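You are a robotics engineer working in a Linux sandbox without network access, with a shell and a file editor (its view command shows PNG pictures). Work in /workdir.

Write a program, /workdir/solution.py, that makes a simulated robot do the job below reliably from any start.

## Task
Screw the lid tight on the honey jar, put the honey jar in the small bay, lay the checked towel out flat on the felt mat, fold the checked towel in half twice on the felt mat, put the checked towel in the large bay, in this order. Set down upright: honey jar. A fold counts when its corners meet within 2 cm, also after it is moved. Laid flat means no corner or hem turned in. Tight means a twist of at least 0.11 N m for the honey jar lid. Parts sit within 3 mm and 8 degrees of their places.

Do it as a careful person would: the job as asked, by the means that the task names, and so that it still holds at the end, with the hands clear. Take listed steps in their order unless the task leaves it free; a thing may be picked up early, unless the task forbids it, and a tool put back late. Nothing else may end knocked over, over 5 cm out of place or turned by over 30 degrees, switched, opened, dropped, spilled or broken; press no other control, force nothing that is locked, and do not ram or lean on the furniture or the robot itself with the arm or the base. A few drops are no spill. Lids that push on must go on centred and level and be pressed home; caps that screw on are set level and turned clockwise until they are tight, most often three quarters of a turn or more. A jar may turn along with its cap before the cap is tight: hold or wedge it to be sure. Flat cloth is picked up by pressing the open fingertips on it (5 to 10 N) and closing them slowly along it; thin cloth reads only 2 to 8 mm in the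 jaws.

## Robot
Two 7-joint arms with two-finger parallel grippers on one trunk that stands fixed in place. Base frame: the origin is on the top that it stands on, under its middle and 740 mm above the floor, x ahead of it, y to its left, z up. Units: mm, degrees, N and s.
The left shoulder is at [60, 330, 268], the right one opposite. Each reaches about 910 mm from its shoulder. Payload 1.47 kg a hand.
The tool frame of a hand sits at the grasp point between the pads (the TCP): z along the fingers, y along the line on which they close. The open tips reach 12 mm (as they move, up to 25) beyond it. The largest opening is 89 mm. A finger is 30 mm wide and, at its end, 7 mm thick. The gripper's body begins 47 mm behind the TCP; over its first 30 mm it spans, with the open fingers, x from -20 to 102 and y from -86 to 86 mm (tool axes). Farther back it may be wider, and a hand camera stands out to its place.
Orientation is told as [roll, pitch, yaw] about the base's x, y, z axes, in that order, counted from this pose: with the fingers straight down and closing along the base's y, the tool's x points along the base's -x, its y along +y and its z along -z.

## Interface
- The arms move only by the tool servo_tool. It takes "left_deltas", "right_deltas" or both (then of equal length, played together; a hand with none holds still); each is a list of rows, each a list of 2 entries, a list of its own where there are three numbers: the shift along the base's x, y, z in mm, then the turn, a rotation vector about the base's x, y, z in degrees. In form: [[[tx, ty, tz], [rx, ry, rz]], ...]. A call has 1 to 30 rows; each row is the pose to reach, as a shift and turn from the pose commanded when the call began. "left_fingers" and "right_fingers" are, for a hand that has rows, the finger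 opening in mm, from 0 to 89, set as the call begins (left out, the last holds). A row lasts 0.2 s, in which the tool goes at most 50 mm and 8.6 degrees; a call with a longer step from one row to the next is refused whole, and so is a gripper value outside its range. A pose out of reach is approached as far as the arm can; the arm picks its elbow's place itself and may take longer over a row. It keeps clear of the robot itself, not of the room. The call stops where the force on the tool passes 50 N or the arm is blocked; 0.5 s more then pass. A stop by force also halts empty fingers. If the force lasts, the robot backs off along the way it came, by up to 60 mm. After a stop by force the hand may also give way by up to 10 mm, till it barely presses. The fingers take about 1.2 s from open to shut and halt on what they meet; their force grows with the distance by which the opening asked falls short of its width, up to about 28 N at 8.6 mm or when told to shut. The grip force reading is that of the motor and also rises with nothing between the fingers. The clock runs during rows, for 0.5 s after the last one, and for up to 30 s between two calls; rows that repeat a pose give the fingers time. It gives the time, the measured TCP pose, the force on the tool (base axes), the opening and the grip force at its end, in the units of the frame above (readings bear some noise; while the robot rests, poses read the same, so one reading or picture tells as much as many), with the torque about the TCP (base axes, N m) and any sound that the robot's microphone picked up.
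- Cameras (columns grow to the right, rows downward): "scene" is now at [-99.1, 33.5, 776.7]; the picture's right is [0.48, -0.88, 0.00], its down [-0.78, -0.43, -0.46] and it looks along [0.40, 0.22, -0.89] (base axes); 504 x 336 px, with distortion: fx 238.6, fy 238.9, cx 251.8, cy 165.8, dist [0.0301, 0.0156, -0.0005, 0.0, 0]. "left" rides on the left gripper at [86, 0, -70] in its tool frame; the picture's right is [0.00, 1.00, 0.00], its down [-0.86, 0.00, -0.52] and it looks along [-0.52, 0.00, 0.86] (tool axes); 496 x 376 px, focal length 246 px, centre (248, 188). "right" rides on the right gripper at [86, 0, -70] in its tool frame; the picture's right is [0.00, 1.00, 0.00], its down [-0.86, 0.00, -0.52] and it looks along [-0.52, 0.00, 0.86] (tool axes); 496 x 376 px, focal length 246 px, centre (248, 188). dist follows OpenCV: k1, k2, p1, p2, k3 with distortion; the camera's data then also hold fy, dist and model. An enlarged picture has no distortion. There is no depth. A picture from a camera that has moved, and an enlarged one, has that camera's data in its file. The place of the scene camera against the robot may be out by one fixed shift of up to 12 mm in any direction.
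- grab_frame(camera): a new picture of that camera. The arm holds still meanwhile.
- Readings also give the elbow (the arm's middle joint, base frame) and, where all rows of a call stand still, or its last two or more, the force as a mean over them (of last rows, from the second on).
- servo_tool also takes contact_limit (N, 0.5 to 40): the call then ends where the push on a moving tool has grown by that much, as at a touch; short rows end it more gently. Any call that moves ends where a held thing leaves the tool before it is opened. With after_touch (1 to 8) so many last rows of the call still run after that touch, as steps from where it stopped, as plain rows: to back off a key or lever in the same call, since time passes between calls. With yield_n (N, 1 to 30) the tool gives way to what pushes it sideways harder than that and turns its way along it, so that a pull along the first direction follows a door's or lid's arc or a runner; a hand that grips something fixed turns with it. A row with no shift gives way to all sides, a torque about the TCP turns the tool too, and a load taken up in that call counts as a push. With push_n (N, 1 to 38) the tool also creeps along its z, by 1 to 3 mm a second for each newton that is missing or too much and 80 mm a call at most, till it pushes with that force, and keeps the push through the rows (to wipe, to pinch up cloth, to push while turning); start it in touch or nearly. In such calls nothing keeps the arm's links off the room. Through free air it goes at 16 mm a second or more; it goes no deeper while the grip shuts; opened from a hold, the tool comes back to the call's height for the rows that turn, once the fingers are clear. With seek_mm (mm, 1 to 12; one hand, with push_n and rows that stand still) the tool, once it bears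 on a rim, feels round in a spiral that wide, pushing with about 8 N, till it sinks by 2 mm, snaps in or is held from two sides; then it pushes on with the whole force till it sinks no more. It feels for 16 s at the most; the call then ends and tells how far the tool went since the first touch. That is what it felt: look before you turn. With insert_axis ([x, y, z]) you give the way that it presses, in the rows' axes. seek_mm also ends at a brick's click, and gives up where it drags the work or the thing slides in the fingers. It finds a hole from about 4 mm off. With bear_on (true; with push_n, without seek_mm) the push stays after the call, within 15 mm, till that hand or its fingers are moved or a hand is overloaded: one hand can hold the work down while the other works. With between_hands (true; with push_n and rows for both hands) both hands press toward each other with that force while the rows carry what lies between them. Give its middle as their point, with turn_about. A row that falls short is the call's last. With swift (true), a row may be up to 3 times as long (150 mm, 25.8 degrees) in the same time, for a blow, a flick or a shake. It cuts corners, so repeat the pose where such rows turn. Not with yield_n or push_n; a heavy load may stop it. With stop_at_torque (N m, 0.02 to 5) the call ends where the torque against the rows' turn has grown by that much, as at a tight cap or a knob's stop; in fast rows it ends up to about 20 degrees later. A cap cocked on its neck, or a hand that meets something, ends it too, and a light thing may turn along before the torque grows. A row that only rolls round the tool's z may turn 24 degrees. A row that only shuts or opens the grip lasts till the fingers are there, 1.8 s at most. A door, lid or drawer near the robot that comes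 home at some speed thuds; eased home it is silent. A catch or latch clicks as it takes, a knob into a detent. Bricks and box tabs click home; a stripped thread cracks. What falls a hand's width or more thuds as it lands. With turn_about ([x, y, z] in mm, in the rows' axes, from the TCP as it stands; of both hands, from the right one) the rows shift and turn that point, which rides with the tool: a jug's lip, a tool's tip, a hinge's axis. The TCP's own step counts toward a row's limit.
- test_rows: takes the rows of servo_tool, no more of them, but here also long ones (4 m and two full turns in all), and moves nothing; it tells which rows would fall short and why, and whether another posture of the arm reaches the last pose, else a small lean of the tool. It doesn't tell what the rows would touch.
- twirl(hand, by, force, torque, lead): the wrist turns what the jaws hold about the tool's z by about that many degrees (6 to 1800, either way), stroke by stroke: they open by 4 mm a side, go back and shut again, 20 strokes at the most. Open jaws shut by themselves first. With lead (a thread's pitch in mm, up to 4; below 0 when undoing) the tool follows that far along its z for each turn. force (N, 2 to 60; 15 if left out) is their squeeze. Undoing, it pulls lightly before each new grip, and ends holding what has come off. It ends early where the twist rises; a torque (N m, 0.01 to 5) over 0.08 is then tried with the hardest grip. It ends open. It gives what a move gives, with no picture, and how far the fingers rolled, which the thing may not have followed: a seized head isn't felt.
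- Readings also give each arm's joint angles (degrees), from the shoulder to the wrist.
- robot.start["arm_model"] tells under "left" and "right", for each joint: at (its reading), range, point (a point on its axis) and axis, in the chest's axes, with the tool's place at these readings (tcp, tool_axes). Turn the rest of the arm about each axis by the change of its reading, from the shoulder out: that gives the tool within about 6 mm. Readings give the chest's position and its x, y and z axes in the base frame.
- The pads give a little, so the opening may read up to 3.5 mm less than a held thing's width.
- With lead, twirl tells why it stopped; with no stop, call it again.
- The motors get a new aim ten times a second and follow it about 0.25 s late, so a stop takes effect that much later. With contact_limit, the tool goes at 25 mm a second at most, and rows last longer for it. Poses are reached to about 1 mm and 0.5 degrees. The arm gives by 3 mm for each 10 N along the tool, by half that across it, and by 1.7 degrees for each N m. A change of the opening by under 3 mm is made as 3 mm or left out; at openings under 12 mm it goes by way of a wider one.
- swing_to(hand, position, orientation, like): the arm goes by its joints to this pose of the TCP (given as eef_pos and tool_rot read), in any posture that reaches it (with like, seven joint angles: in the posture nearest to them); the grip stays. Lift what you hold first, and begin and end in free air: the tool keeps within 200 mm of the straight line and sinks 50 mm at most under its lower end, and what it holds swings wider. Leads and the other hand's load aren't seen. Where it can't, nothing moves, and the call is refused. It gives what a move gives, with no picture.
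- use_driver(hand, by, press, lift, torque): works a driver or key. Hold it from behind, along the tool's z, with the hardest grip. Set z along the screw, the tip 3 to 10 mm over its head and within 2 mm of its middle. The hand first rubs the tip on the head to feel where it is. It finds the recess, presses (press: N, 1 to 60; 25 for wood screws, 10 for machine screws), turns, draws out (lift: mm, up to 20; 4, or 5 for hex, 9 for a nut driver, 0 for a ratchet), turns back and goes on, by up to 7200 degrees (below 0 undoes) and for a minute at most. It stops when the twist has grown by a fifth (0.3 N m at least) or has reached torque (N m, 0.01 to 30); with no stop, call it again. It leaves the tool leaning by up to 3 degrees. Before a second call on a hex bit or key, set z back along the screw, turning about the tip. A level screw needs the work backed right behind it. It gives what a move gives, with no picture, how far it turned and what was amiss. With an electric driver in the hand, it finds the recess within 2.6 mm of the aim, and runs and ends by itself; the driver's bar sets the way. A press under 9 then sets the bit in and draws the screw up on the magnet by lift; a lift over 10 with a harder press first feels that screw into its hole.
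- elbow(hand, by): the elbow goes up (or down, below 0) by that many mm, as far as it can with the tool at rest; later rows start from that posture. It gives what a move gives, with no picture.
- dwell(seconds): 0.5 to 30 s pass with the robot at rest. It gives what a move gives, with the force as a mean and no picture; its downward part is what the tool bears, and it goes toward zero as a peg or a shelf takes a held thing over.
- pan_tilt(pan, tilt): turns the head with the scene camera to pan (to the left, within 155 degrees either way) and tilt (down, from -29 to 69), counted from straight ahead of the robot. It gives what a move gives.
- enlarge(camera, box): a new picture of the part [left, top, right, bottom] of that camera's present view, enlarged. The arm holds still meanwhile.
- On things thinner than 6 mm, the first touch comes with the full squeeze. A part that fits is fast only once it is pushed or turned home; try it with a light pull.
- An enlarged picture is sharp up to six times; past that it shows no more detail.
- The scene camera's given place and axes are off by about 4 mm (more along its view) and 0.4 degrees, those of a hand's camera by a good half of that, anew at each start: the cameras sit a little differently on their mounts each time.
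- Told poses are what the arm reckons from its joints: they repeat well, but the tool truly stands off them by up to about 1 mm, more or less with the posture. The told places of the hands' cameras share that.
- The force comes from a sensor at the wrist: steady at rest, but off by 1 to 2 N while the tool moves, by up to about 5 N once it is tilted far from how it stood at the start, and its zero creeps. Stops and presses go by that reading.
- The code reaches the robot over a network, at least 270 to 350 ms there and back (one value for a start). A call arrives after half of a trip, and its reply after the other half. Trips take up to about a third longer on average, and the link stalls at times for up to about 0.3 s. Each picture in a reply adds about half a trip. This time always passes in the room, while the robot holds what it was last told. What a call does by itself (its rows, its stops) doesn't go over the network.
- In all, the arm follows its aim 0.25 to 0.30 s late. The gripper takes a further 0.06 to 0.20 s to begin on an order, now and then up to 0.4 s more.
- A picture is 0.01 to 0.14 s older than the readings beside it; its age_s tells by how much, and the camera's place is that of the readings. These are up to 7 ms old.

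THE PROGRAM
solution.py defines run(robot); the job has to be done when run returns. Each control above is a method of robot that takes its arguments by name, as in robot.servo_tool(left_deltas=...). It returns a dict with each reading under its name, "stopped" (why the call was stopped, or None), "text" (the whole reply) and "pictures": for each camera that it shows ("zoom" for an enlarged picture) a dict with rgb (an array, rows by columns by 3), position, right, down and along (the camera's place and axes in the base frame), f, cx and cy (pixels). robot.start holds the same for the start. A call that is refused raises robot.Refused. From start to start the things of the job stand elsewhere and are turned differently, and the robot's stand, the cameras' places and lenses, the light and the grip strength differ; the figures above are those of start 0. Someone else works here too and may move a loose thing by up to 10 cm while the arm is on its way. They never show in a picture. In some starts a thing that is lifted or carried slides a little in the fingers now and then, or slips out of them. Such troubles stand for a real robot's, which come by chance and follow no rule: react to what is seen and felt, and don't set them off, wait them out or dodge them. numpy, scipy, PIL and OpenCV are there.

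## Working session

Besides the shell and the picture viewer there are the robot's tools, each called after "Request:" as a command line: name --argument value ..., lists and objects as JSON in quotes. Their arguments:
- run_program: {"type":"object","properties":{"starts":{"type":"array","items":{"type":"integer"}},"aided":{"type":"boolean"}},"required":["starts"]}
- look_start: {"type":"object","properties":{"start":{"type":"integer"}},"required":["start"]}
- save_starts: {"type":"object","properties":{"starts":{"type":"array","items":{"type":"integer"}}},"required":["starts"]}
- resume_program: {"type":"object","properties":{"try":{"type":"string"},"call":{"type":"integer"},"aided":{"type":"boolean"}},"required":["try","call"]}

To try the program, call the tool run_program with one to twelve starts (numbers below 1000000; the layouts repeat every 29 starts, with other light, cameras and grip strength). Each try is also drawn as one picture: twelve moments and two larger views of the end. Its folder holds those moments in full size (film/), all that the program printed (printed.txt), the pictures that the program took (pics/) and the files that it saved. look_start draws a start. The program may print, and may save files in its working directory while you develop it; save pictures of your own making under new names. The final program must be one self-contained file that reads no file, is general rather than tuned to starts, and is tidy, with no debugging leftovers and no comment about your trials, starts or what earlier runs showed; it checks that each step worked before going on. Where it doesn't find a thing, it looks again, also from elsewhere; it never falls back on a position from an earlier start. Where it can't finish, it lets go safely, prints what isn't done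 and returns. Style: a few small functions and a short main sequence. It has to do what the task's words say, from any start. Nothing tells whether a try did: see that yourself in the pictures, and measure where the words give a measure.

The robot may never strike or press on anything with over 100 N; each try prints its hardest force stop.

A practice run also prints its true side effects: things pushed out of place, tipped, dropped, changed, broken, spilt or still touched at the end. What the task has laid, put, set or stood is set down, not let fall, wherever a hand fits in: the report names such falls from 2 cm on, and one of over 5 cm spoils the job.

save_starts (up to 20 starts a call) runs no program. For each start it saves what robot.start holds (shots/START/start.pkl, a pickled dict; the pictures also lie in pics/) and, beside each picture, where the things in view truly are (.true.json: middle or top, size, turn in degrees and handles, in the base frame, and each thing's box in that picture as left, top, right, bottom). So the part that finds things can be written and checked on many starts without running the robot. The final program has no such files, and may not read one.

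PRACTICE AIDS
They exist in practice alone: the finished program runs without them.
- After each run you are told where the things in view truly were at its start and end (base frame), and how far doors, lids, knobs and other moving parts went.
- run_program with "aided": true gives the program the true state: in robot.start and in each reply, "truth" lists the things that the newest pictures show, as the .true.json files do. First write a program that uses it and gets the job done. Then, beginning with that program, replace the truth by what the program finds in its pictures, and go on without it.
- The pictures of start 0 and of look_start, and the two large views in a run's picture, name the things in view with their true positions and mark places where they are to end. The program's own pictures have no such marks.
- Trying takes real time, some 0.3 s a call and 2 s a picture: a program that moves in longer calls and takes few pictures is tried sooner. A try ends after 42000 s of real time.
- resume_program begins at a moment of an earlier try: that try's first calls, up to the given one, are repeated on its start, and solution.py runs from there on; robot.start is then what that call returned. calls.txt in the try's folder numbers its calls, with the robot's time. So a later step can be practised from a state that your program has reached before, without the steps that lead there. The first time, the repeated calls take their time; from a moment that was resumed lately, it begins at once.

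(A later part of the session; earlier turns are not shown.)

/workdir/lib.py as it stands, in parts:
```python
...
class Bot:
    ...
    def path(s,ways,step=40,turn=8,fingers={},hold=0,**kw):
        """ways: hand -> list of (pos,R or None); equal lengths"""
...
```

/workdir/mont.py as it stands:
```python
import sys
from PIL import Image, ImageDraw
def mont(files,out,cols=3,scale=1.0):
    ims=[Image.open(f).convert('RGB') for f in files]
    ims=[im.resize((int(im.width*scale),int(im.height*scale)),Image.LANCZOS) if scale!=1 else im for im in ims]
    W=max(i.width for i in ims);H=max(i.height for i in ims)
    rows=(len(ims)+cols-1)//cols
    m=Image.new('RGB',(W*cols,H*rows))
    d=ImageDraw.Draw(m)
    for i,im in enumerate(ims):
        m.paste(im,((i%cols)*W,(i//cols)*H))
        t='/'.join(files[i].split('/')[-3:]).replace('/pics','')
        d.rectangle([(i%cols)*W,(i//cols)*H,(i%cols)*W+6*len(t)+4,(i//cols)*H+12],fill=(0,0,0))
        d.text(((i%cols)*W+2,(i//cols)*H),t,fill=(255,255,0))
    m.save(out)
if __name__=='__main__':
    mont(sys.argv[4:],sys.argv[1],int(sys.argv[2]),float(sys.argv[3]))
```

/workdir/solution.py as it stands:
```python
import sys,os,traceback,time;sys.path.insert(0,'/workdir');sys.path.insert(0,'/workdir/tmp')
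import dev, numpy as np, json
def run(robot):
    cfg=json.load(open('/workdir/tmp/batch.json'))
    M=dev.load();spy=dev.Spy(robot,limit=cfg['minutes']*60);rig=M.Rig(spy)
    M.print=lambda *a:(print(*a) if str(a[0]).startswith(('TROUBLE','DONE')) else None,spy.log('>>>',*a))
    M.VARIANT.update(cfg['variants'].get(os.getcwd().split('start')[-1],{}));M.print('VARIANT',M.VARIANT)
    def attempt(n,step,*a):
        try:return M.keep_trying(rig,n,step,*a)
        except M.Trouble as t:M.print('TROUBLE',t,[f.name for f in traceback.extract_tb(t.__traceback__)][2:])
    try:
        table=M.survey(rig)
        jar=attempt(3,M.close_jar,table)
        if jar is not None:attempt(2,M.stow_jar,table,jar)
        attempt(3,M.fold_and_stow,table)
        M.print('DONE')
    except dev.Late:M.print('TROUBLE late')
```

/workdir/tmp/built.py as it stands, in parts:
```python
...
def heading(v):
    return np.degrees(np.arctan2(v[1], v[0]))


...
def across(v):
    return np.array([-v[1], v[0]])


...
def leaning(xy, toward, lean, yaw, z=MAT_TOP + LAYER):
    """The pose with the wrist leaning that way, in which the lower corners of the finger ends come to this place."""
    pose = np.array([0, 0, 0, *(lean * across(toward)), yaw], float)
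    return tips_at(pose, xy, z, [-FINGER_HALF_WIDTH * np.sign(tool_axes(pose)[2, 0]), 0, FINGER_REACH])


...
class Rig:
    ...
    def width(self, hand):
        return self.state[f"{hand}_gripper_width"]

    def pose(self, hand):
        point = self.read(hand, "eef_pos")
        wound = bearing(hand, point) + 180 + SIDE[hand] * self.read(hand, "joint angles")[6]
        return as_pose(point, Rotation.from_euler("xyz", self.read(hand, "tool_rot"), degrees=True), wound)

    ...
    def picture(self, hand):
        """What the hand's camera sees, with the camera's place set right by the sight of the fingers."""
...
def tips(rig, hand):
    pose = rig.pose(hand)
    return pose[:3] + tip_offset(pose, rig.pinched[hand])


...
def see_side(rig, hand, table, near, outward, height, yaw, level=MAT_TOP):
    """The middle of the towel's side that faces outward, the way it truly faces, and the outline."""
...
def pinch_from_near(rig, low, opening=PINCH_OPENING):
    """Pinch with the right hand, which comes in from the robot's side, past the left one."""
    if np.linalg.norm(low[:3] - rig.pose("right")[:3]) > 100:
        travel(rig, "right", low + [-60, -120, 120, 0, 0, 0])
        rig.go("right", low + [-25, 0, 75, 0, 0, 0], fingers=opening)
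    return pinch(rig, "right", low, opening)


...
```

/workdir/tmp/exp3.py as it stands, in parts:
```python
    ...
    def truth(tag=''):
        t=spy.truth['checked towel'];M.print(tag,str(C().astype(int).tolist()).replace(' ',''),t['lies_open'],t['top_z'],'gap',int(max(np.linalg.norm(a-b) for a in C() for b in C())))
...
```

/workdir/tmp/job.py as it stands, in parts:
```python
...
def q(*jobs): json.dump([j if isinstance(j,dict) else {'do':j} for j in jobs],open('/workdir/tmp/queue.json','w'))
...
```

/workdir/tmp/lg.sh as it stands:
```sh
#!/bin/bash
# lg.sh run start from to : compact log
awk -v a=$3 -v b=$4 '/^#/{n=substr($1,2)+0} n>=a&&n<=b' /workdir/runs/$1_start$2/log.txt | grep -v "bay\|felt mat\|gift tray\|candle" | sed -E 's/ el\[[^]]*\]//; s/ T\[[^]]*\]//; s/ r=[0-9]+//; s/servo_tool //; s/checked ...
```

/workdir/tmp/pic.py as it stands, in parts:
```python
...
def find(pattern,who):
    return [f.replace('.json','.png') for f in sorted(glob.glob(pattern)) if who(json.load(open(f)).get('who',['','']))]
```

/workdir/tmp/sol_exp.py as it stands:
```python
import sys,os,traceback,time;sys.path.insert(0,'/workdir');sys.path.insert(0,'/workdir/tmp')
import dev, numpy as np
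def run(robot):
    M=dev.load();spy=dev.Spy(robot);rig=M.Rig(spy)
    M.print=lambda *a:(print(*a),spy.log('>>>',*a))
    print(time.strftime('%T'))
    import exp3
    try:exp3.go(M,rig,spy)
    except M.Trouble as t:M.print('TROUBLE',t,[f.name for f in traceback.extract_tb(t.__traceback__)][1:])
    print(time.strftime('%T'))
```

```bash
cd /workdir; d=runs/059_start41/my; python3 mont.py tmp/m.png 3 1.2 $d/194_left.png $d/202_left.png $d/209_left.png $d/222_left.png $d/233_left.png $d/267_left.png; grep -A4 "^#2\(18\|19\|20\|21\|22\|23\|24\|25\|26\|33\) " runs/059_start41/log.txt | grep "checked towel" | cut -c1-150
```

```text
      * checked towel [[446, -115, 5], [443, 244, 6], [441, 247, 4], [444, -116, 4]] open=0.41 top=107
      * checked towel [[446, -108, 5], [444, 238, 6], [442, 240, 4], [445, -110, 4]] open=0.4 top=104
      * checked towel [[442, 49, 45], [444, 83, 48], [442, 65, 38], [440, 63, 38]] open=0.05 top=274
      * checked towel [[412, -102, 34], [414, -70, 35], [415, -85, 27], [412, -88, 28]] open=0.05 top=262
      * checked towel [[413, -99, 34], [415, -75, 35], [414, -85, 27], [412, -87, 27]] open=0.05 top=263
      * checked towel [[414, -50, 5], [420, -5, 4], [414, -42, 4], [410, -49, 4]] open=0.24 top=69
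      * checked towel [[410, -12, 6], [417, 7, 4], [410, -9, 4], [407, -12, 5]] open=0.25 top=41
      * checked towel [[410, -13, 6], [417, 7, 4], [410, -9, 4], [407, -12, 5]] open=0.26 top=33
      * checked towel [[410, -13, 6], [417, 7, 4], [410, -9, 4], [407, -12, 5]] open=0.26 top=24
```

View /workdir/tmp/m.png

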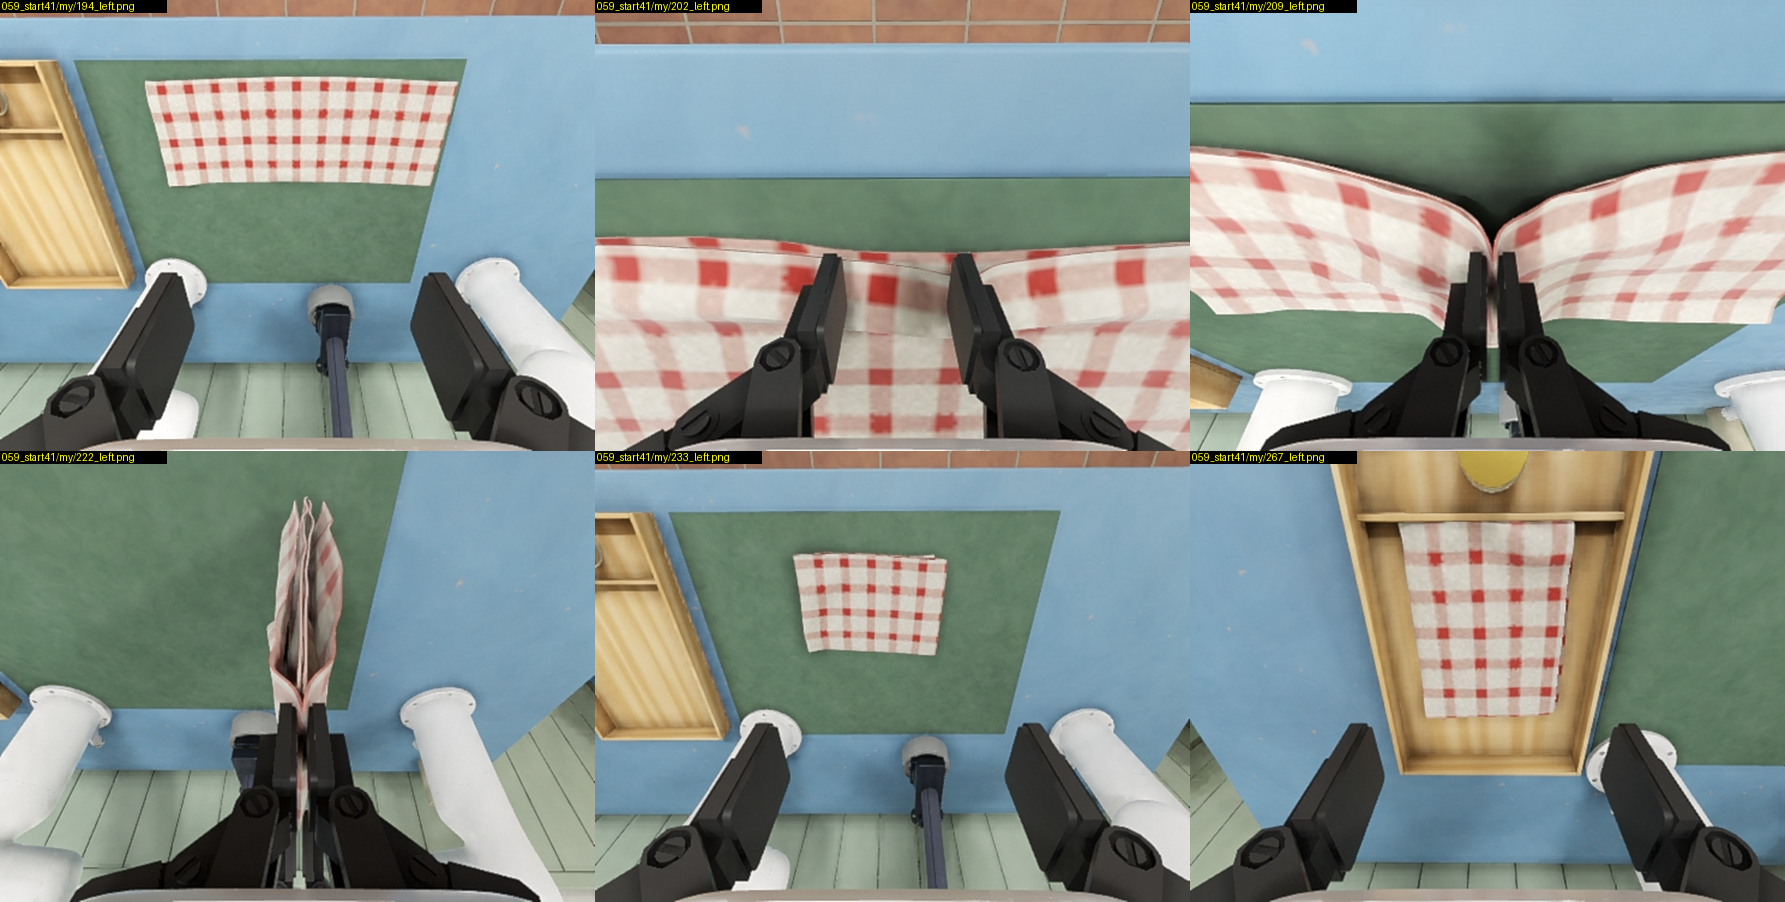

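```bash
cd /workdir; for d in $(ls -d runs/0[2-5]*_start3 | sort); do n=$(basename $d); [ -f $d/log.txt ] || continue; echo "== $n $(head -c 0 /dev/null) $(grep -c '^#' $d/log.txt) calls: $(grep '^>>>' $d/log.txt | cut -c5-90 | head -7 | tr '\n' '|' | cut -c1-330)"; done | head -60
```

```text
== 023_start3  7 calls: pressed [[574, 343, -79], [580, -100, -71], [326, -101, 4], [340, 348, 4]] 0.79 7.0 w |dragged [[541, 313, 1], [534, -76, 3], [209, -99, 4], [227, 346, 4]] 0.94 35.0 w 88.3 |TROUBLE stopped in row 2 (right hand): the held thing left the tool; the commanded pos|
== 024_start3  6 calls: {'kind': 'scoop', 'w': 58, 'thick': 3.0}|lever (np.float64(16.356312835889163), np.float64(7.8)) [490.2 119.8  25.3  -0.    2.2|lever 45.333333333333336 (np.float64(29.76164943292323), np.float64(6.5)) [486.2 119.6| [[511, 347, 6], [513, -106, 5], [512, -110, 4], [512, 347, 4]] 0.52 13.0 w 46.5 88.7|TROUBLE stopped in row 3 (lef
== 025_start3  9 calls: {'kind': 'plain', 'w': 56, 'force': 22, 'inset': 12, 'lean': 0}|closed [[541, 323, 1], [530, -85, 2], [513, -109, 4], [513, 342, 10]] 0.51 25.0 w 3.1 |lifted [[563, 287, 1], [547, -59, 1], [513, -109, 4], [513, 342, 10]] 0.5 92.0 w 2.8 8|
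== 026_start3  9 calls: {'kind': 'plain', 'w': 50, 'force': 16, 'inset': 3, 'lean': 17}|closed [[540, 322, 1], [530, -87, 2], [514, -107, 4], [520, 336, 9]] 0.5 23.0 w 4.3 88|lifted [[562, 282, 1], [555, -46, 1], [514, -107, 4], [519, 336, 10]] 0.49 99.0 w 2.8 |
== 027_start3  8 calls: {'kind': 'scoop', 'w': 60, 'thick': 1.8, 'pin': False}|lever (np.float64(-9.913750759309059), np.float64(8.2)) [488.8 119.4  24.6  -0.    1.5|closed [[518, 345, 6], [514, -103, 5], [513, -107, 4], [513, 344, 4]] 0.45 23.0 w 11.5|lifted [[554, 298, 1], [543, -49, 1], [513, -107, 4], [511, 343, 11]] 0.46 104.0 w 11.|
== 028_start3  11 calls: {'kind': 'scoop', 'w': 60, 'thick': 1.8}|lever (np.float64(-2.032658447848671), np.float64(8.5)) [488.5 119.9  24.5   0.    1.7|lever 46.666666666666664 (np.float64(-3.4831025223562957), np.float64(8.39999999999999| [[512, 346, 6], [513, -105, 5], [512, -109, 4], [512, 346, 4]] 0.52 19.0 w 44.3 88.7|lever 33.33333333333333 (np.f
== 029_start3  23 calls: {'kind': 'three', 'd': 60, 'lean': 28, 'overlap': 9}|top pinched [[524, 322, 6], [522, -82, 5], [521, -86, 4], [518, 331, 6]] 0.47 52.0 w 8|top lifted [[533, 285, 5], [531, -50, 5], [531, -54, 4], [528, 295, 5]] 0.43 113.0 w 8|bottom pinched [[533, 285, 5], [531, -50, 5], [531, -53, 4], [528, 295, 5]] 0.43 112.0|top back [[534, 
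== 030_start3  5 calls: {'kind': 'pinch', 'd': 60, 'lean': 0.01}|closed [[511,348,6],[513,-106,5],[512,-110,4],[511,347,5]] 0.52 11.0 w 88.7 0.0|lifted [[511,348,6],[513,-106,5],[512,-110,4],[511,347,5]] 0.52 11.0 w 88.7 0.0|
== 031_start3  5 calls: {'kind': 'pinch', 'd': 12, 'lean': 28}|closed [[534,324,3],[534,-81,5],[533,-86,4],[521,336,7]] 0.48 26.0 w 88.7 3.7|lifted [[575,271,1],[553,-41,1],[533,-86,4],[520,335,10]] 0.46 123.0 w 88.7 2.5|
== 032_start3  5 calls: {'kind': 'pinch', 'd': 32, 'lean': 28}|closed [[523,331,5],[530,-81,4],[525,-91,4],[519,336,4]] 0.48 30.0 w 88.7 3.7|lifted [[580,261,1],[564,-23,1],[525,-91,4],[518,335,10]] 0.46 134.0 w 88.7 2.8|
== 033_start3  5 calls: {'kind': 'pinch', 'd': 52, 'lean': 28, 'y': 130}|closed [[533,320,2],[523,-87,4],[512,-109,4],[512,339,11]] 0.49 31.0 w 88.7 5.9|lifted [[567,233,1],[556,-35,1],[512,-109,4],[512,339,10]] 0.43 135.0 w 88.7 1.9|
== 034_start3  11 calls: {'kind': 'drag', 'over': 10, 'drag': 14, 'l0': -6, 'l1': 5}|[ 0.8 -0.5 -1.3  0.1 -0.1 -0.1]|dragged [[512,346,6],[513,-104,5],[512,-110,4],[511,347,4]] 0.52 15.0 w 44.0 88.7|closed [[525,327,6],[527,-88,5],[524,-97,4],[520,336,5]] 0.5 25.0 w 2.8 88.7|lifted [[568,264,1],[550,-36,1],[524,-97,4],[519,335,10]] 0.47 118.0 w 2.8 88.7
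== 035_start3  14 calls: {'kind': 'rock', 'over': 9, 'drag': 24, 'l0': -7, 'l1': 16, 'far': 5}|dragged [[512,344,6],[514,-103,5],[512,-110,4],[511,347,5]] 0.52 19.0 w 44.0 88.7|closed [[525,324,6],[525,-85,5],[524,-92,4],[524,327,5]] 0.49 28.0 w 4.3 88.7|lifted [[528,315,6],[530,-73,5],[529,-80,4],[527,317,5]] 0.46 72.0 w 4.0 88.7|
== 036_start3  22 calls: {'kind': 'finish'}|crease [352. 120.]|crease pinched [[511,314,6],[512,-74,5],[510,-81,4],[511,316,5]] 0.45 45.0 w 4.0 4.7|[497.8 120.9  80.5] [366.3 119.6  79. ]|taut [[502,282,6],[501,-43,5],[500,-50,4],[503,284,5]] 0.37 110.0 w 4.0 4.7|[357.7 119.7  78.8]|hang [[452,137,47],[456,112,44],[464,121,40],[460,128,43]] 0.06 281.0 w
== 037_start3  26 calls: {'kind': 'stow', 'w': 50, 'thick': 7}|side [array([489.2, -49.2]), array([322.9, -78.9])]|[406.2 -64.7] [ 0.2 -1. ] 190.10858834424528|[ 0.4 -2.4 -1.4 -0.2 -0.1  0.2]| [[455,169,10],[468,158,5],[469,168,7],[464,167,12]] 0.26 23.0 w 38.8 36.0| [[455,169,10],[468,158,5],[469,168,7],[463,168,12]] 0.26 29.0 w 29.4 36.0| [[455,171,10
== 038_start3  27 calls: {'kind': 'stow', 'w': 80, 'thick': 7, 'n': 5, 'L': 190}|side [array([489.1, -49. ]), array([322.7, -78.9])]|[406.1 -64.8] [ 0.2 -1. ] 190.1826061292212|[ 0.5 -1.2 -1.8 -0.3  0.1  0. ]| [[455,169,10],[468,158,5],[469,168,7],[463,167,12]] 0.26 26.0 w 66.0 36.0| [[455,169,10],[468,158,5],[469,168,7],[463,168,12]] 0.25 36.0 w 51.1 3
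== 039_start3  14 calls: {'kind': 'stow', 'w': 50, 'thick': 7, 'side': -80, 'rot': -45, 'L': 260}|side [array([489.3, -50.4]), array([322.6, -77.7])]|[327.1 -77.8] [-0.6 -0.8] 144.32979690846753|[ 8.3  2.4 36.3 -1.4  1.3  3.6]| [[456,169,10],[468,158,5],[469,168,7],[464,167,12]] 0.26 22.0 w 40.0 35.6| [[456,169,10],[468,158,5],[469,168,7],[464,167,12]] 
== 040_start3  23 calls: {'kind': 'D', 'w': 56, 'thick': 6}|[-0.1 -1.4 -2.  -0.6  0.3 -0.1]|closed [[454,167,12],[468,158,6],[469,168,7],[462,164,16]] 0.25 25.0 w 4.0 88.7|hang [[443,66,64],[477,39,60],[451,49,47],[444,73,58]] 0.09 307.0 w 4.0 88.7|over [[203,683,63],[230,719,54],[222,690,44],[193,689,57]] 0.09 305.0 w 3.7 88.7|laid [[179,657,7],[285,68
== 041_start3  12 calls: {'kind': 'E', 'lean': 25, 'w': 56, 'in': 20, 'up': 70, 'fwd': 25, 'yaw': 235}|corner pinched [[453,165,10],[468,157,6],[467,165,7],[461,164,12]] 0.25 39.0 w 88.7 3.|corner up [[452,161,10],[469,152,6],[468,160,7],[460,159,12]] 0.22 106.0 w 88.7 3.7|
== 042_start3  31 calls: {'do': "p=fold_across(rig,table,box([430,120],STRIP_SIZE));truth('folded');stow_towel(|side [array([515.2, 352.5]), array([ 509.6, -113.9])]|beneath 0.8214285714285714 -0.048606407 [33.2 33.7 25. ] 4.3|side [array([534.1, 322.2]), array([529.8, -86.2])]|beneath 0.7193877551020408 -0.055894993 [26.  26.7 20.6] 4.3|TROUBLE the str
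== 043_start3  48 calls: |second [373.1 107.2] [179.1 242.3] 0.9278593433908208|folded [[445,0,4],[454,-8,7],[453,-14,5],[447,-12,4]] 0.26 29.0 gap 16|side [array([304.8, 224. ]), array([469.2, 217.5])]|TROUBLE stopped in row 21 (left hand): the arm was blocked (forearm on something outsi|
== 044_start3  11 calls: |z 3.0445025100285683| [[445,-1,4],[454,-9,7],[452,-14,5],[447,-12,4]] 0.25 29.0 gap 14| [[445,-1,4],[454,-9,7],[452,-14,5],[447,-12,4]] 0.24 43.0 gap 14| [[445,-1,4],[454,-9,7],[452,-14,5],[447,-12,4]] 0.23 45.0 gap 14| [[445,-1,4],[454,-10,7],[452,-15,5],[447,-13,4]] 0.21 45.0 gap 15|
== 045_start3  10 calls: | [[445,-1,4],[454,-10,7],[452,-15,5],[447,-13,4]] 0.23 42.0 gap 15| [[445,-1,4],[454,-10,7],[452,-15,5],[447,-13,4]] 0.23 41.0 gap 15|closed [[445,-1,4],[454,-10,7],[452,-15,5],[447,-13,4]] 0.23 42.0 gap 15|2.5|
== 046_start3  9 calls: | [[445,-1,4],[454,-9,7],[452,-14,5],[447,-12,4]] 0.22 54.0 gap 14| [[445,-1,4],[454,-9,7],[452,-14,5],[447,-12,4]] 0.22 42.0 gap 14|closed [[445,0,4],[456,26,9],[451,-13,7],[447,-11,4]] 0.22 43.0 gap 39|7.8|
== 047_start3  13 calls: |side [array([304.8, 224.2]), array([467.1, 217.9])]|floor 3.0992323501709436|clamp 0.0|TROUBLE the towel slipped from the left hand ['go', '<module>', 'stow_towel', 'clamp_p|
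== 048_start3  11 calls: | [[445,0,4],[454,-8,7],[453,-13,5],[447,-12,4]] 0.24 38.0 gap 15| [[443,-4,4],[450,-16,7],[449,-20,5],[444,-17,4]] 0.21 88.0 gap 17| [[445,-6,4],[452,-19,7],[451,-22,5],[446,-19,4]] 0.23 57.0 gap 17|closed [[445,-6,4],[452,-21,7],[451,-24,5],[445,-20,4]] 0.23 46.0 gap 19|3.7|
== 049_start3  16 calls: |floor 2.815214188230687| [[445,0,4],[454,-9,7],[453,-14,5],[447,-12,4]] 0.25 40.0 gap 16| [[445,-8,4],[452,-19,7],[450,-24,5],[445,-21,4]] 0.23 35.0 gap 16|closed [[445,-8,4],[453,-17,7],[450,-24,5],[445,-21,4]] 0.24 33.0 gap 16|4.0|
== 050_start3  11 calls: |TROUBLE stopped in row 3 (left hand): the arm was blocked (forearm on something outsid|
== 051_start3  21 calls: |floor 3.0056740577372523| [[445,0,4],[454,-8,7],[453,-14,5],[447,-12,4]] 0.26 29.0 gap 16| [[444,-6,4],[451,-17,7],[450,-22,5],[444,-20,4]] 0.24 32.0 gap 17| [[444,-6,4],[451,-17,7],[450,-22,5],[444,-20,4]] 0.24 32.0 gap 17|closed [[443,-9,4],[450,-20,7],[449,-25,5],[443,-23,4]] 0.24 32.0 gap 17|3.7|
== 052_start3  15 calls: |swung [[165,657,79],[168,656,74],[172,644,61],[164,643,63]] 0.06 300.0 gap 23|over [[159,657,79],[163,657,74],[167,644,61],[158,643,63]] 0.05 300.0 gap 23|low [[170,656,7],[215,667,13],[185,650,7],[168,644,7]] 0.23 62.0 gap 52|laid [[197,654,11],[227,669,13],[198,653,7],[188,650,11]] 0.26 38.0 gap 43|end [[199,654,11],[230,669,
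== 053_start3  9 calls: |(148, 240) [[137,646,29],[137,643,25],[145,634,12],[137,633,14]] 0.06 251.0 gap 22|(240, 198) [[171,651,7],[196,658,11],[176,645,7],[165,643,7]] 0.11 209.0 gap 34|(400, 20) [[191,648,13],[204,657,13],[185,645,7],[183,644,13]] 0.26 33.0 gap 24|end [[191,648,13],[204,657,13],[185,645,7],[183,643,13]] 0.27 24.0 gap 25|
== 054_start3  9 calls: |(95, 240) [[82,648,30],[83,647,25],[90,636,12],[82,635,14]] 0.06 251.0 gap 23|(200, 185) [[105,651,9],[108,658,11],[115,646,1],[103,641,1]] 0.14 197.0 gap 20|(395, 20) [[193,656,12],[199,667,13],[183,654,7],[183,652,12]] 0.26 37.0 gap 21|end [[192,656,12],[199,667,13],[183,654,7],[182,652,12]] 0.27 37.0 gap 22|
== 055_start3  43 calls: |stroked [[445,-1,4],[452,-15,7],[451,-18,5],[447,-12,4]] 0.26 29.0 gap 18|side [array([304.9, 221.2]), array([467. , 212.9])]|clamp 4.227726477700244 1.9|side [array([306.1, 212.1]), array([467.6, 180.3])]|clamp 4.227726477700237 3.1|side [array([284.4, 212.2]), array([464.4, 149. ])]|
== 056_start3  23 calls: |floor 2.853492335085665| [[445,0,4],[454,-8,7],[453,-14,5],[447,-12,4]] 0.26 29.0 gap 16| [[445,-1,4],[452,-12,7],[451,-17,5],[445,-15,4]] 0.24 33.0 gap 17| [[445,-1,4],[452,-12,7],[451,-17,5],[445,-15,4]] 0.25 29.0 gap 17|closed [[445,-1,4],[452,-12,7],[451,-17,5],[445,-15,4]] 0.24 34.0 gap 17|2.8|
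== 057_start3  25 calls: |pinch True 4.0|up [[442,8,4],[443,14,9],[442,0,7],[442,-1,4]] 0.23 82.0 gap 15|in [[442,8,4],[443,14,9],[442,0,7],[442,-1,4]] 0.23 81.0 gap 15|down [[442,8,4],[442,14,9],[441,0,7],[442,-1,4]] 0.23 52.0 gap 15|free [[442,8,4],[443,14,9],[441,0,7],[442,-1,4]] 0.24 51.0 gap 15|closed [[442,8,4],[443,12,10],[441,-2,7],[442,-2,4]] 0
```

```bash
cd /workdir; for s in 27 34 51; do echo "=== $s"; f=$(grep -B3 '>>> first' runs/059_start$s/log.txt | grep '^#' | head -1 | sed 's/^#\([0-9]*\).*/\1/'); bash tmp/lg.sh 059 $s $((f+4)) $((f+17)) | grep "push_n\|rise\|benea" | cut -c1-210; done; python3 - <<'E'
import sys;sys.path.insert(0,'tmp')
from pic import *
fs=[]
for s in (27,34,51):
    fs+=find(f'runs/059_start{s}/my/*_left.json',lambda w:w[0]=='pinch_hems')[:4]
import os;os.system('python3 mont.py tmp/m.png 4 0.95 '+' '.join(fs))
E
```

```text
=== 27
#189 t=383.7 press<pinch_hems push_n=4 left=44  l [500.2 124.3 29.1] [ 0 7 179] F[-1.9 0.4 4.1] w=43.9/0.4 j7=30  * [[499,352,6],[497,-104,7],[495,-107,5],[497,352,4]] open=0.51 top=15 
#190 t=385.4 pinch_hems<hold_middle push_n=4  l [483.7 124.5 28.9] [ 0 7 179] F[ 2.6 -0.8 4.7] w=44.4/0.1 j7=32  * [[500,349,6],[498,-102,7],[496,-106,5],[498,349,4]] open=0.5 top=19 
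#191 t=386.5 rise<pinch_hems   l [479.6 125.2 39.6] [ 0 7 179] F[-0.7 -0.3 -0.7] w=43.9/0.1 j7=32  * [[500,349,6],[499,-100,7],[496,-106,4],[498,349,4]] open=0.5 top=21 
#195 t=391.6 press<pinch push_n=7 left=44  l [477.8 124.6 30.8] [ 0 -18 180] F[-1.8 1.1 10. ] w=44.4/1.7 j7=18 
#196 t=397.7 nip<pinch push_n=7 left=0  l [478.6 124.7 32.5] [ 0 -18 180] F[-1. 1. 7.5] w=3.9/6.8 j7=18  * [[516,330,4],[511,-83,6],[496,-105,6],[500,347,4]] open=0.5 top=23 
#197 t=398.8 rise<nip   l [476. 125. 41.6] [ 0 -18 180] F[-0.5 -0.2 -0.6] w=2.8/4.3 j7=18  * [[516,330,5],[511,-83,5],[496,-105,6],[500,347,4]] open=0.5 top=32 
#198 t=400.1 rise<pinch_hems   l [476.3 124.8 67.7] [ 0 -18 180] F[-0.8 -0.3 -0.5] w=2.8/3.4 j7=18  * [[520,323,4],[515,-75,6],[496,-105,6],[500,347,4]] open=0.5 top=58 
#200 t=402.1 rise<pinch_hems   l [476. 124.9 41.9] [ 0 -18 180] F[-0.5 -0.4 -0.5] w=2.8/3.8 j7=18  * [[520,324,4],[515,-75,6],[496,-105,6],[500,347,4]] open=0.5 top=33 >>> beneath 39.46407708072556 2.8 -10.6489
=== 34
#186 t=363.1 press<pinch_hems push_n=4 left=44  l [501. 121.8 30.2] [ 0 7 -180] F[-1.7 1.2 4.5] w=44.5/0.7 j7=33 
#187 t=364.8 pinch_hems<hold_middle push_n=4  l [483.5 121.3 30.1] [ 0 8 -180] F[2. 0.7 4.2] w=44.5/0.1 j7=34  * [[500,344,5],[496,-106,6],[499,-108,4],[499,346,4]] open=0.48 top=20 
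#188 t=365.9 rise<pinch_hems   l [480.9 121.7 41.4] [ 0 7 -180] F[-0.1 0.6 -0.1] w=44.5/0.0 j7=34  * [[500,344,5],[497,-106,6],[499,-107,4],[499,346,4]] open=0.49 top=21 
#192 t=371.5 press<pinch push_n=7 left=44  l [476.4 120.5 31.1] [ 0 -18 180] F[0.1 0.6 7.2] w=43.9/0.8 j7=19  * [[500,344,5],[497,-106,6],[499,-107,4],[498,346,4]] open=0.5 top=16 
#193 t=374.6 nip<pinch push_n=7 left=0  l [477.2 120.1 32.9] [ 0 -18 -180] F[-0.2 0.3 7.8] w=2.9/21.5 j7=20  * [[517,323,5],[507,-88,6],[507,-94,4],[505,335,5]] open=0.48 top=24 
#194 t=375.6 rise<nip   l [475.3 121.8 43. ] [ 0 -18 -180] F[ 0.4 0.3 -0.2] w=2.3/20.9 j7=20  * [[517,323,5],[507,-86,5],[507,-94,4],[505,335,5]] open=0.48 top=33 
#195 t=376.9 rise<pinch_hems   l [475.3 121.9 69.1] [ 0 -18 -180] F[-0.1 0.3 -0.4] w=2.3/21.2 j7=20  * [[523,319,4],[512,-76,4],[507,-94,4],[505,335,5]] open=0.48 top=59 
#197 t=378.7 rise<pinch_hems   l [475.4 121.3 42.5] [ 0 -18 -180] F[0.4 0.4 0.3] w=2.3/21.2 j7=20  * [[523,319,4],[512,-76,4],[507,-95,4],[505,335,5]] open=0.48 top=33 >>> beneath 38.490023820296585 2.3 -13.446
=== 51
#190 t=381.6 press<pinch_hems push_n=4 left=44  l [500.8 223.1 30.1] [ 0 7 180] F[-1.5 0.7 4.6] w=43.5/0.2 j7=18 
#191 t=383.3 pinch_hems<hold_middle push_n=4  l [483.3 223.1 29.6] [ 0 8 180] F[2.3 0.1 4.2] w=43.5/0.2 j7=19  * [[499,450,6],[497,-2,8],[496,-6,4],[496,450,4]] open=0.5 top=20 
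#192 t=384.4 rise<pinch_hems   l [480. 222.8 42. ] [ 0 7 180] F[0.1 0.3 0. ] w=43.5/0.0 j7=19  * [[499,450,6],[497,-1,8],[496,-6,4],[496,450,4]] open=0.5 top=21 
#196 t=389.6 press<pinch push_n=7 left=44  l [481.8 223.7 30.5] [ 0 -18 180] F[-0.4 0.7 8.1] w=44.1/1.1 j7=9 
#197 t=395.8 nip<pinch push_n=7 left=0  l [482.2 223.4 31.7] [ 0 -18 179] F[-0.4 -0.5 7.8] w=3.2/5.3 j7=9  * [[511,431,6],[514,18,8],[513,13,4],[508,433,4]] open=0.49 top=29 
#198 t=396.9 rise<nip   l [479.8 224.4 42.1] [ 0 -18 180] F[ 0. 0.2 -0.2] w=2.9/5.1 j7=10  * [[511,431,6],[515,21,9],[513,13,4],[508,433,4]] open=0.48 top=38 
#199 t=398.2 rise<pinch_hems   l [480.7 224.3 68.6] [ 0 -18 180] F[ 0. 0.2 -0.4] w=2.9/4.5 j7=10  * [[514,423,6],[516,29,8],[513,13,4],[508,433,4]] open=0.48 top=65 
#201 t=400.1 rise<pinch_hems   l [480.4 224.1 42.6] [ 0 -18 180] F[-0.2 0.2 0.2] w=2.9/4.1 j7=10  * [[514,423,6],[516,28,8],[513,13,4],[508,433,4]] open=0.48 top=39 >>> beneath 33.982992230545214 2.9 -7.5747578
```

View /workdir/tmp/m.png

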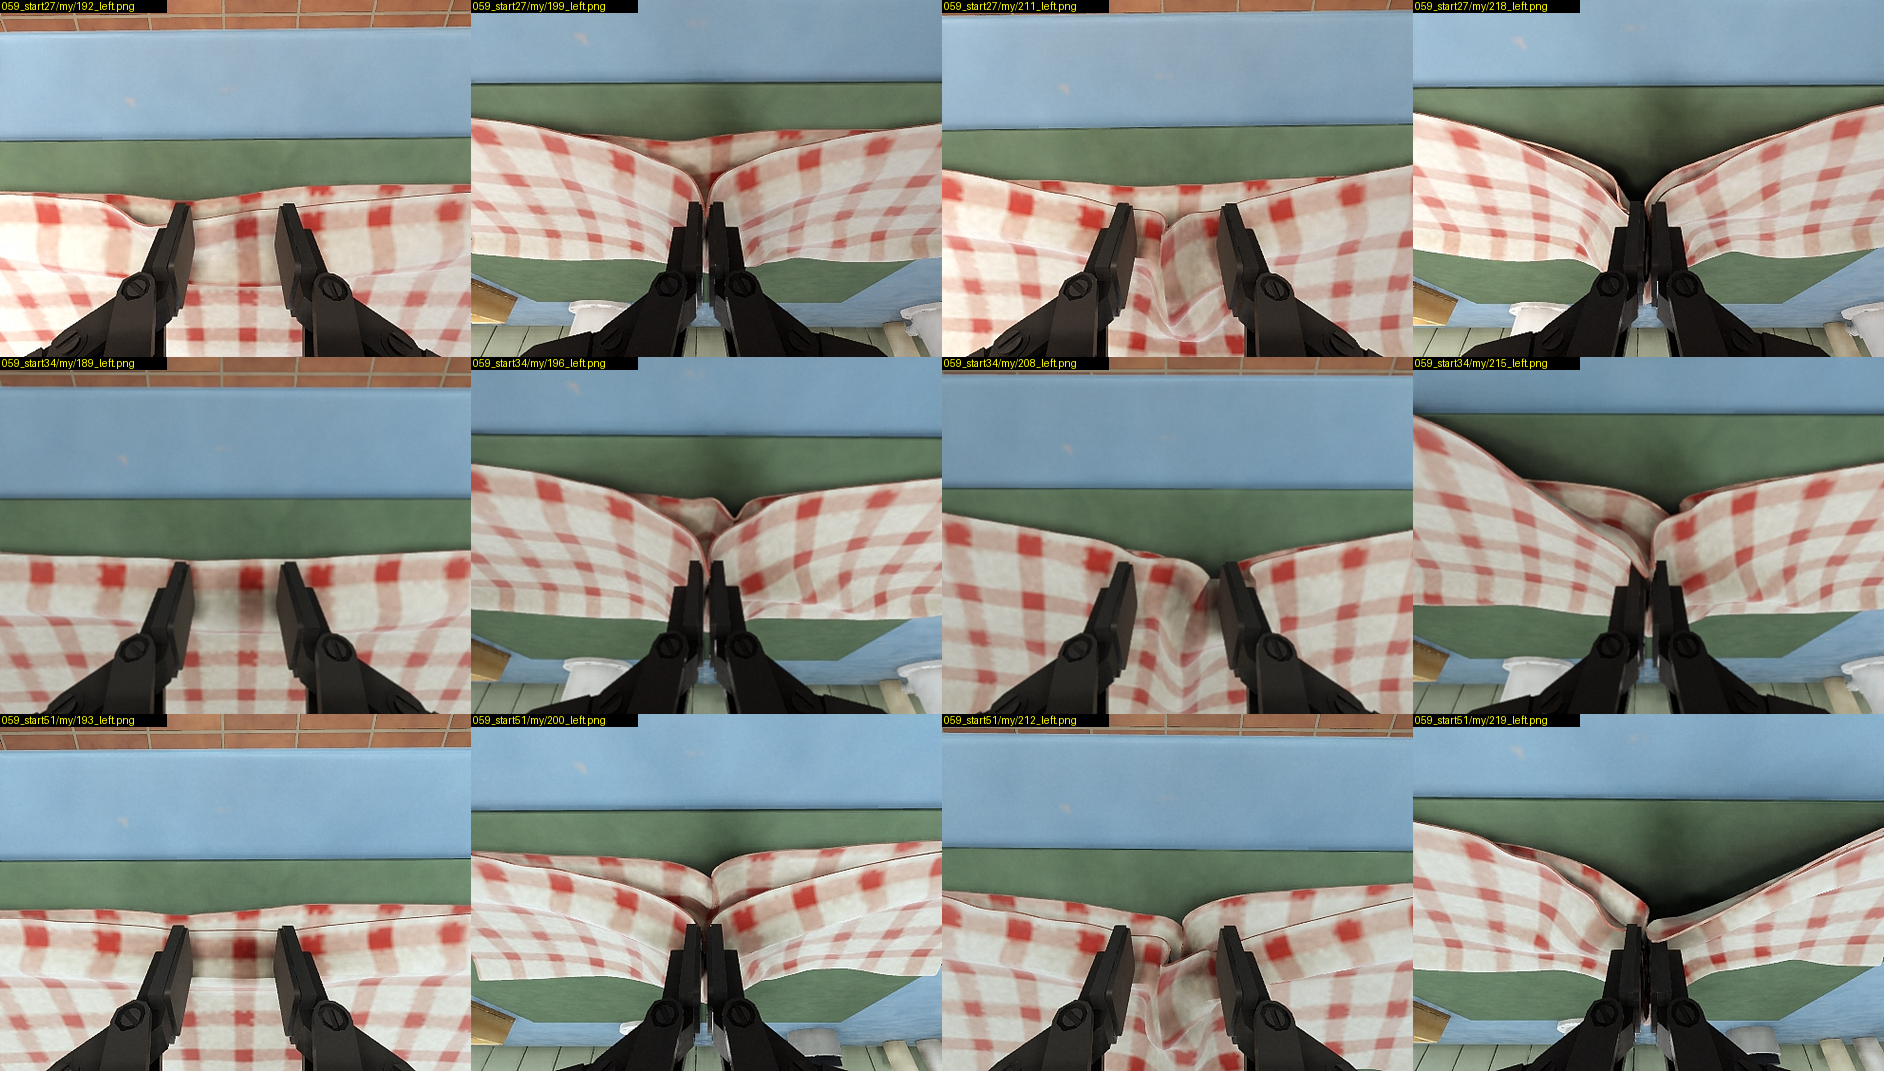

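```bash
cd /workdir; grep '^>>>' runs/029_start3/log.txt | cut -c1-200; bash tmp/lg.sh 029 3 1 23 | cut -c1-170; ls runs/029_start3/my runs/029_start3
```

```text
>>> {'kind': 'three', 'd': 60, 'lean': 28, 'overlap': 9}
>>> top pinched [[524, 322, 6], [522, -82, 5], [521, -86, 4], [518, 331, 6]] 0.47 52.0 w 88.7 4.0
>>> top lifted [[533, 285, 5], [531, -50, 5], [531, -54, 4], [528, 295, 5]] 0.43 113.0 w 88.7 4.0
>>> bottom pinched [[533, 285, 5], [531, -50, 5], [531, -53, 4], [528, 295, 5]] 0.43 112.0 w 43.7 4.0
>>> top back [[534, 288, 5], [531, -52, 5], [531, -56, 4], [528, 297, 5]] 0.43 54.0 w 43.7 4.0
>>> top released [[534, 288, 5], [531, -52, 5], [531, -56, 4], [528, 297, 5]] 0.44 49.0 w 43.7 36.0

#1 t=341.5 swing_to travel<run   l [542.8 120.2 174.1] [ 0 0 -180] F[0.3 0.5 1. ] w=88.7/0.0 j7=24  * honey jar [479,583,37] yaw=-129 tilt=0  * honey jar lid [479,583,64]
#2 t=344.8 swing_to travel<run   r [394.2 80.1 153.3] [ 0 -28 0] F[0. 0. 0.1] w=88.7/0.1 j7=-95 
#3 t=346.6 press<pinch right=44  r [453.8 119.3 107.2] [ 0 -28 0] F[ 0.1 0. -0.1] w=44.0/0.0 j7=-100 
#4 t=348.2 press<pinch   r [453.4 120.5 33.6] [ 0 -28 0] F[ 0.1 -0.1 0. ] w=44.0/0.0 j7=-94 
#5 t=349.7 press<pinch push_n=7 right=44  r [456.7 122. 31. ] [ 0 -28 0] F[-2.9 -1.7 6.9] w=44.3/0.9 j7=-94 
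#6 t=355.8 pinch<run push_n=7 right=0  r [458. 121.1 31.9] [ 0 -28 0] F[-0.9 -2.3 8. ] w=4.3/5.1 j7=-94  * [[523,324,6],[522,-82,5],[521,-86,4],[517,333,6]] open=0.47 top
#7 t=357.0 rise<pinch   r [456.5 120.5 41.1] [ 0 -28 0] F[ 0.2 0. -0.3] w=4.0/4.2 j7=-95  * [[524,322,6],[522,-82,5],[521,-86,4],[518,331,6]] open=0.47 top=52 >>> top pin
#8 t=358.7 run<<module>   r [418.9 120.3 103. ] [ 0 -28 0] F[ 0.3 -0.2 -0.4] w=4.0/4.9 j7=-94  * [[533,285,5],[531,-50,5],[531,-54,4],[528,295,5]] open=0.43 top=113 >>> t
#9 t=358.7 grab_frame run<<module> camera=left  * [[533,285,5],[531,-50,5],[531,-53,4],[528,295,5]] open=0.43 top=113 
#10 t=361.1 press<pinch left=44  l [517.6 120.1 104.2] [ 0 0 180] F[0.2 0.5 0.8] w=43.7/0.1 j7=24 
#11 t=362.6 press<pinch   l [518.7 119.6 29.4] [ 0 0 180] F[0.1 0.9 0.8] w=43.7/0.0 j7=24  * [[533,285,5],[531,-50,5],[531,-53,4],[528,295,5]] open=0.43 top=110 
#12 t=364.0 press<pinch push_n=7 left=44  l [518.5 119.5 26.6] [ 0 0 180] F[-3.3 2.4 9.4] w=44.3/1.8 j7=24  * [[533,285,5],[531,-50,5],[531,-53,4],[528,295,5]] open=0.43 
#13 t=366.3 pinch<run push_n=7 left=0  l [518.9 119.6 27.2] [ 0 0 180] F[0.1 1.7 6.4] w=0.0/18.0 j7=24  * [[533,285,5],[531,-50,5],[531,-53,4],[528,295,5]] open=0.43 top=
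#14 t=367.4 rise<pinch   l [517.5 119.6 38.2] [ 0 0 180] F[0.5 0.8 0.6] w=0.0/17.8 j7=24  * [[533,285,5],[531,-50,5],[531,-53,4],[528,295,5]] open=0.43 top=112 
#15 t=369.4 release<pinch left=44  l [517.8 119.5 38.7] [ 0 0 180] F[0.5 0.9 0.6] w=43.7/0.1 j7=24 
#16 t=370.7 rise<release   l [517.8 119.9 83.6] [ 0 0 180] F[0.6 1.1 0.5] w=43.7/0.0 j7=24 >>> bottom pinched [[533,285,5],[531,-50,5],[531,-53,4],[528,295,5]] 0.43 112.0
#17 t=370.7 grab_frame run<<module> camera=left 
#18 t=373.0 run<<module>   r [450.1 119.9 45.5] [ 0 -28 0] F[ 0. -0.2 0.5] w=4.0/5.0 j7=-93  * [[534,288,5],[531,-52,5],[531,-56,4],[528,297,5]] open=0.43 top=54 >>> top 
#19 t=373.0 grab_frame run<<module> camera=left 
#20 t=375.5 run<<module> right=36  r [449.9 119.8 45.5] [ 0 -28 0] F[ 0. -0.4 -0.1] w=36.0/0.0 j7=-93  * [[534,288,5],[531,-52,5],[531,-56,4],[528,297,5]] open=0.44 top=4
#21 t=376.8 run<<module>   r [420. 119.9 90.5] [ 0 -28 0] F[ 0.2 -0.3 -0.7] w=36.0/0.0 j7=-94 >>> top released [[534,288,5],[531,-52,5],[531,-56,4],[528,297,5]] 0.44 49.0
#22 t=376.8 grab_frame run<<module> camera=left 
#23 t=376.8 grab_frame run<<module> camera=right 
runs/029_start3:
built.py
calls.txt
film
film.png
log.txt
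my
pics
printed.txt
solution.py

runs/029_start3/my:
009_left.json
009_left.png
017_left.json
017_left.png
019_left.json
019_left.png
022_left.json
022_left.png
023_right.json
023_right.png
```

```bash
cd /workdir; cp -r src tmp/src_059; cp tmp/sol_exp.py solution.py; cat > tmp/j1.py <<'E'
from job import *
q('''
strip=box([430,120],STRIP_SIZE)
hem, outward, outline = see_side(rig, "left", table, strip.at(strip.size[0] / 2 - 20, 0), AHEAD, 230, 180, 5)
depth = ((hem - outline[np.abs((outline - hem) @ across(outward)) < 25]) @ outward).max()
print(hem,depth)
rig.go('left',leaning(hem+25*outward,outward,15,180,90))
print(pinch_from_near(rig, leaning(hem - (depth - 14) * outward, -outward, 17, 360 + heading(outward))),rig.width('right'))
p=rig.pose('right');t=tips(rig,'right');print(t)
for dx,z in ((0,45),(0,80),(0,115),(0,150),(0,200)):
    rig.go('right',p+[dx,0,z-t[2],0,0,0],step=20);rig.picture('left');rig.picture('right');truth(z)
''')
E
python3 tmp/j1.py
```

```text
(no output)
```

Request:
resume_program --try "019_start3" --call 164 --aided true

```text
start 3: the program ran to its end; ended at 370 s after 25 calls; force stops 0; side effects: gift towel is still touched; picture: runs/060_start3/film.png
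truly, at the start (base frame, mm): honey jar middle [442.0, -174.0, 31.0], turned -157.0 degrees; honey jar lid middle [188.0, -174.0, 6.0], turned -61.0 degrees; small bay top [477.0, 585.0, 6.0], turned 90.0 degrees; checked towel middle [339.0, 221.0, 26.0], its own corners [[237.0, 115.0, 5.0], [281.0, 251.0, 4.0], [437.0, 284.0, 4.0], [399.0, 149.0, 22.0]], 25% lying open; felt mat top [315.0, 160.0, 3.0], turned 90.0 degrees; large bay top [280.0, 585.0, 6.0], turned 90.0 degrees; gift tray middle [325.0, 585.0, 20.0], turned -90.0 degrees
truly, at the end (base frame, mm): honey jar middle [479.0, 583.0, 37.0], turned -129.0 degrees; small bay top [477.0, 585.0, 6.0], turned 90.0 degrees; checked towel middle [408.0, 118.0, 90.0], its own corners [[473.0, 155.0, 6.0], [469.0, 30.0, 5.0], [466.0, 25.0, 4.0], [474.0, 158.0, 4.0]], 15% lying open; felt mat top [315.0, 160.0, 3.0], turned 90.0 degrees
05:44:25

side [array([509.2, 349.5]), array([ 510.8, -114. ])]
[516.7 117.8] 166.4869922468537
True 4.0
[370.7 116.9  12.4]
45 [[493,329,7],[497,-94,5],[496,-98,4],[495,330,5]] 0.47 63.0 gap 428
80 [[490,309,6],[493,-76,5],[492,-80,4],[491,311,5]] 0.43 98.0 gap 391
115 [[485,278,6],[486,-50,5],[485,-54,4],[486,280,5]] 0.36 132.0 gap 334
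150 [[480,237,6],[478,-19,5],[477,-23,4],[481,239,5]] 0.28 167.0 gap 262
200 [[473,155,6],[469,30,5],[466,25,4],[474,158,4]] 0.15 217.0 gap 133
05:50:37
```

```bash
cd /workdir; ls runs | tail -3; d=runs/060_start3/my; ls $d | grep png | tr '\n' ' '; python3 mont.py tmp/m.png 5 0.76 $(ls $d/*_left.png | tail -5) $(ls $d/*_right.png | tail -5)
```

```text
059_start52
059_start55
060_start3
002_left.png 012_left.png 013_right.png 015_left.png 016_right.png 018_left.png 019_right.png 021_left.png 022_right.png 024_left.png 025_right.png 
```

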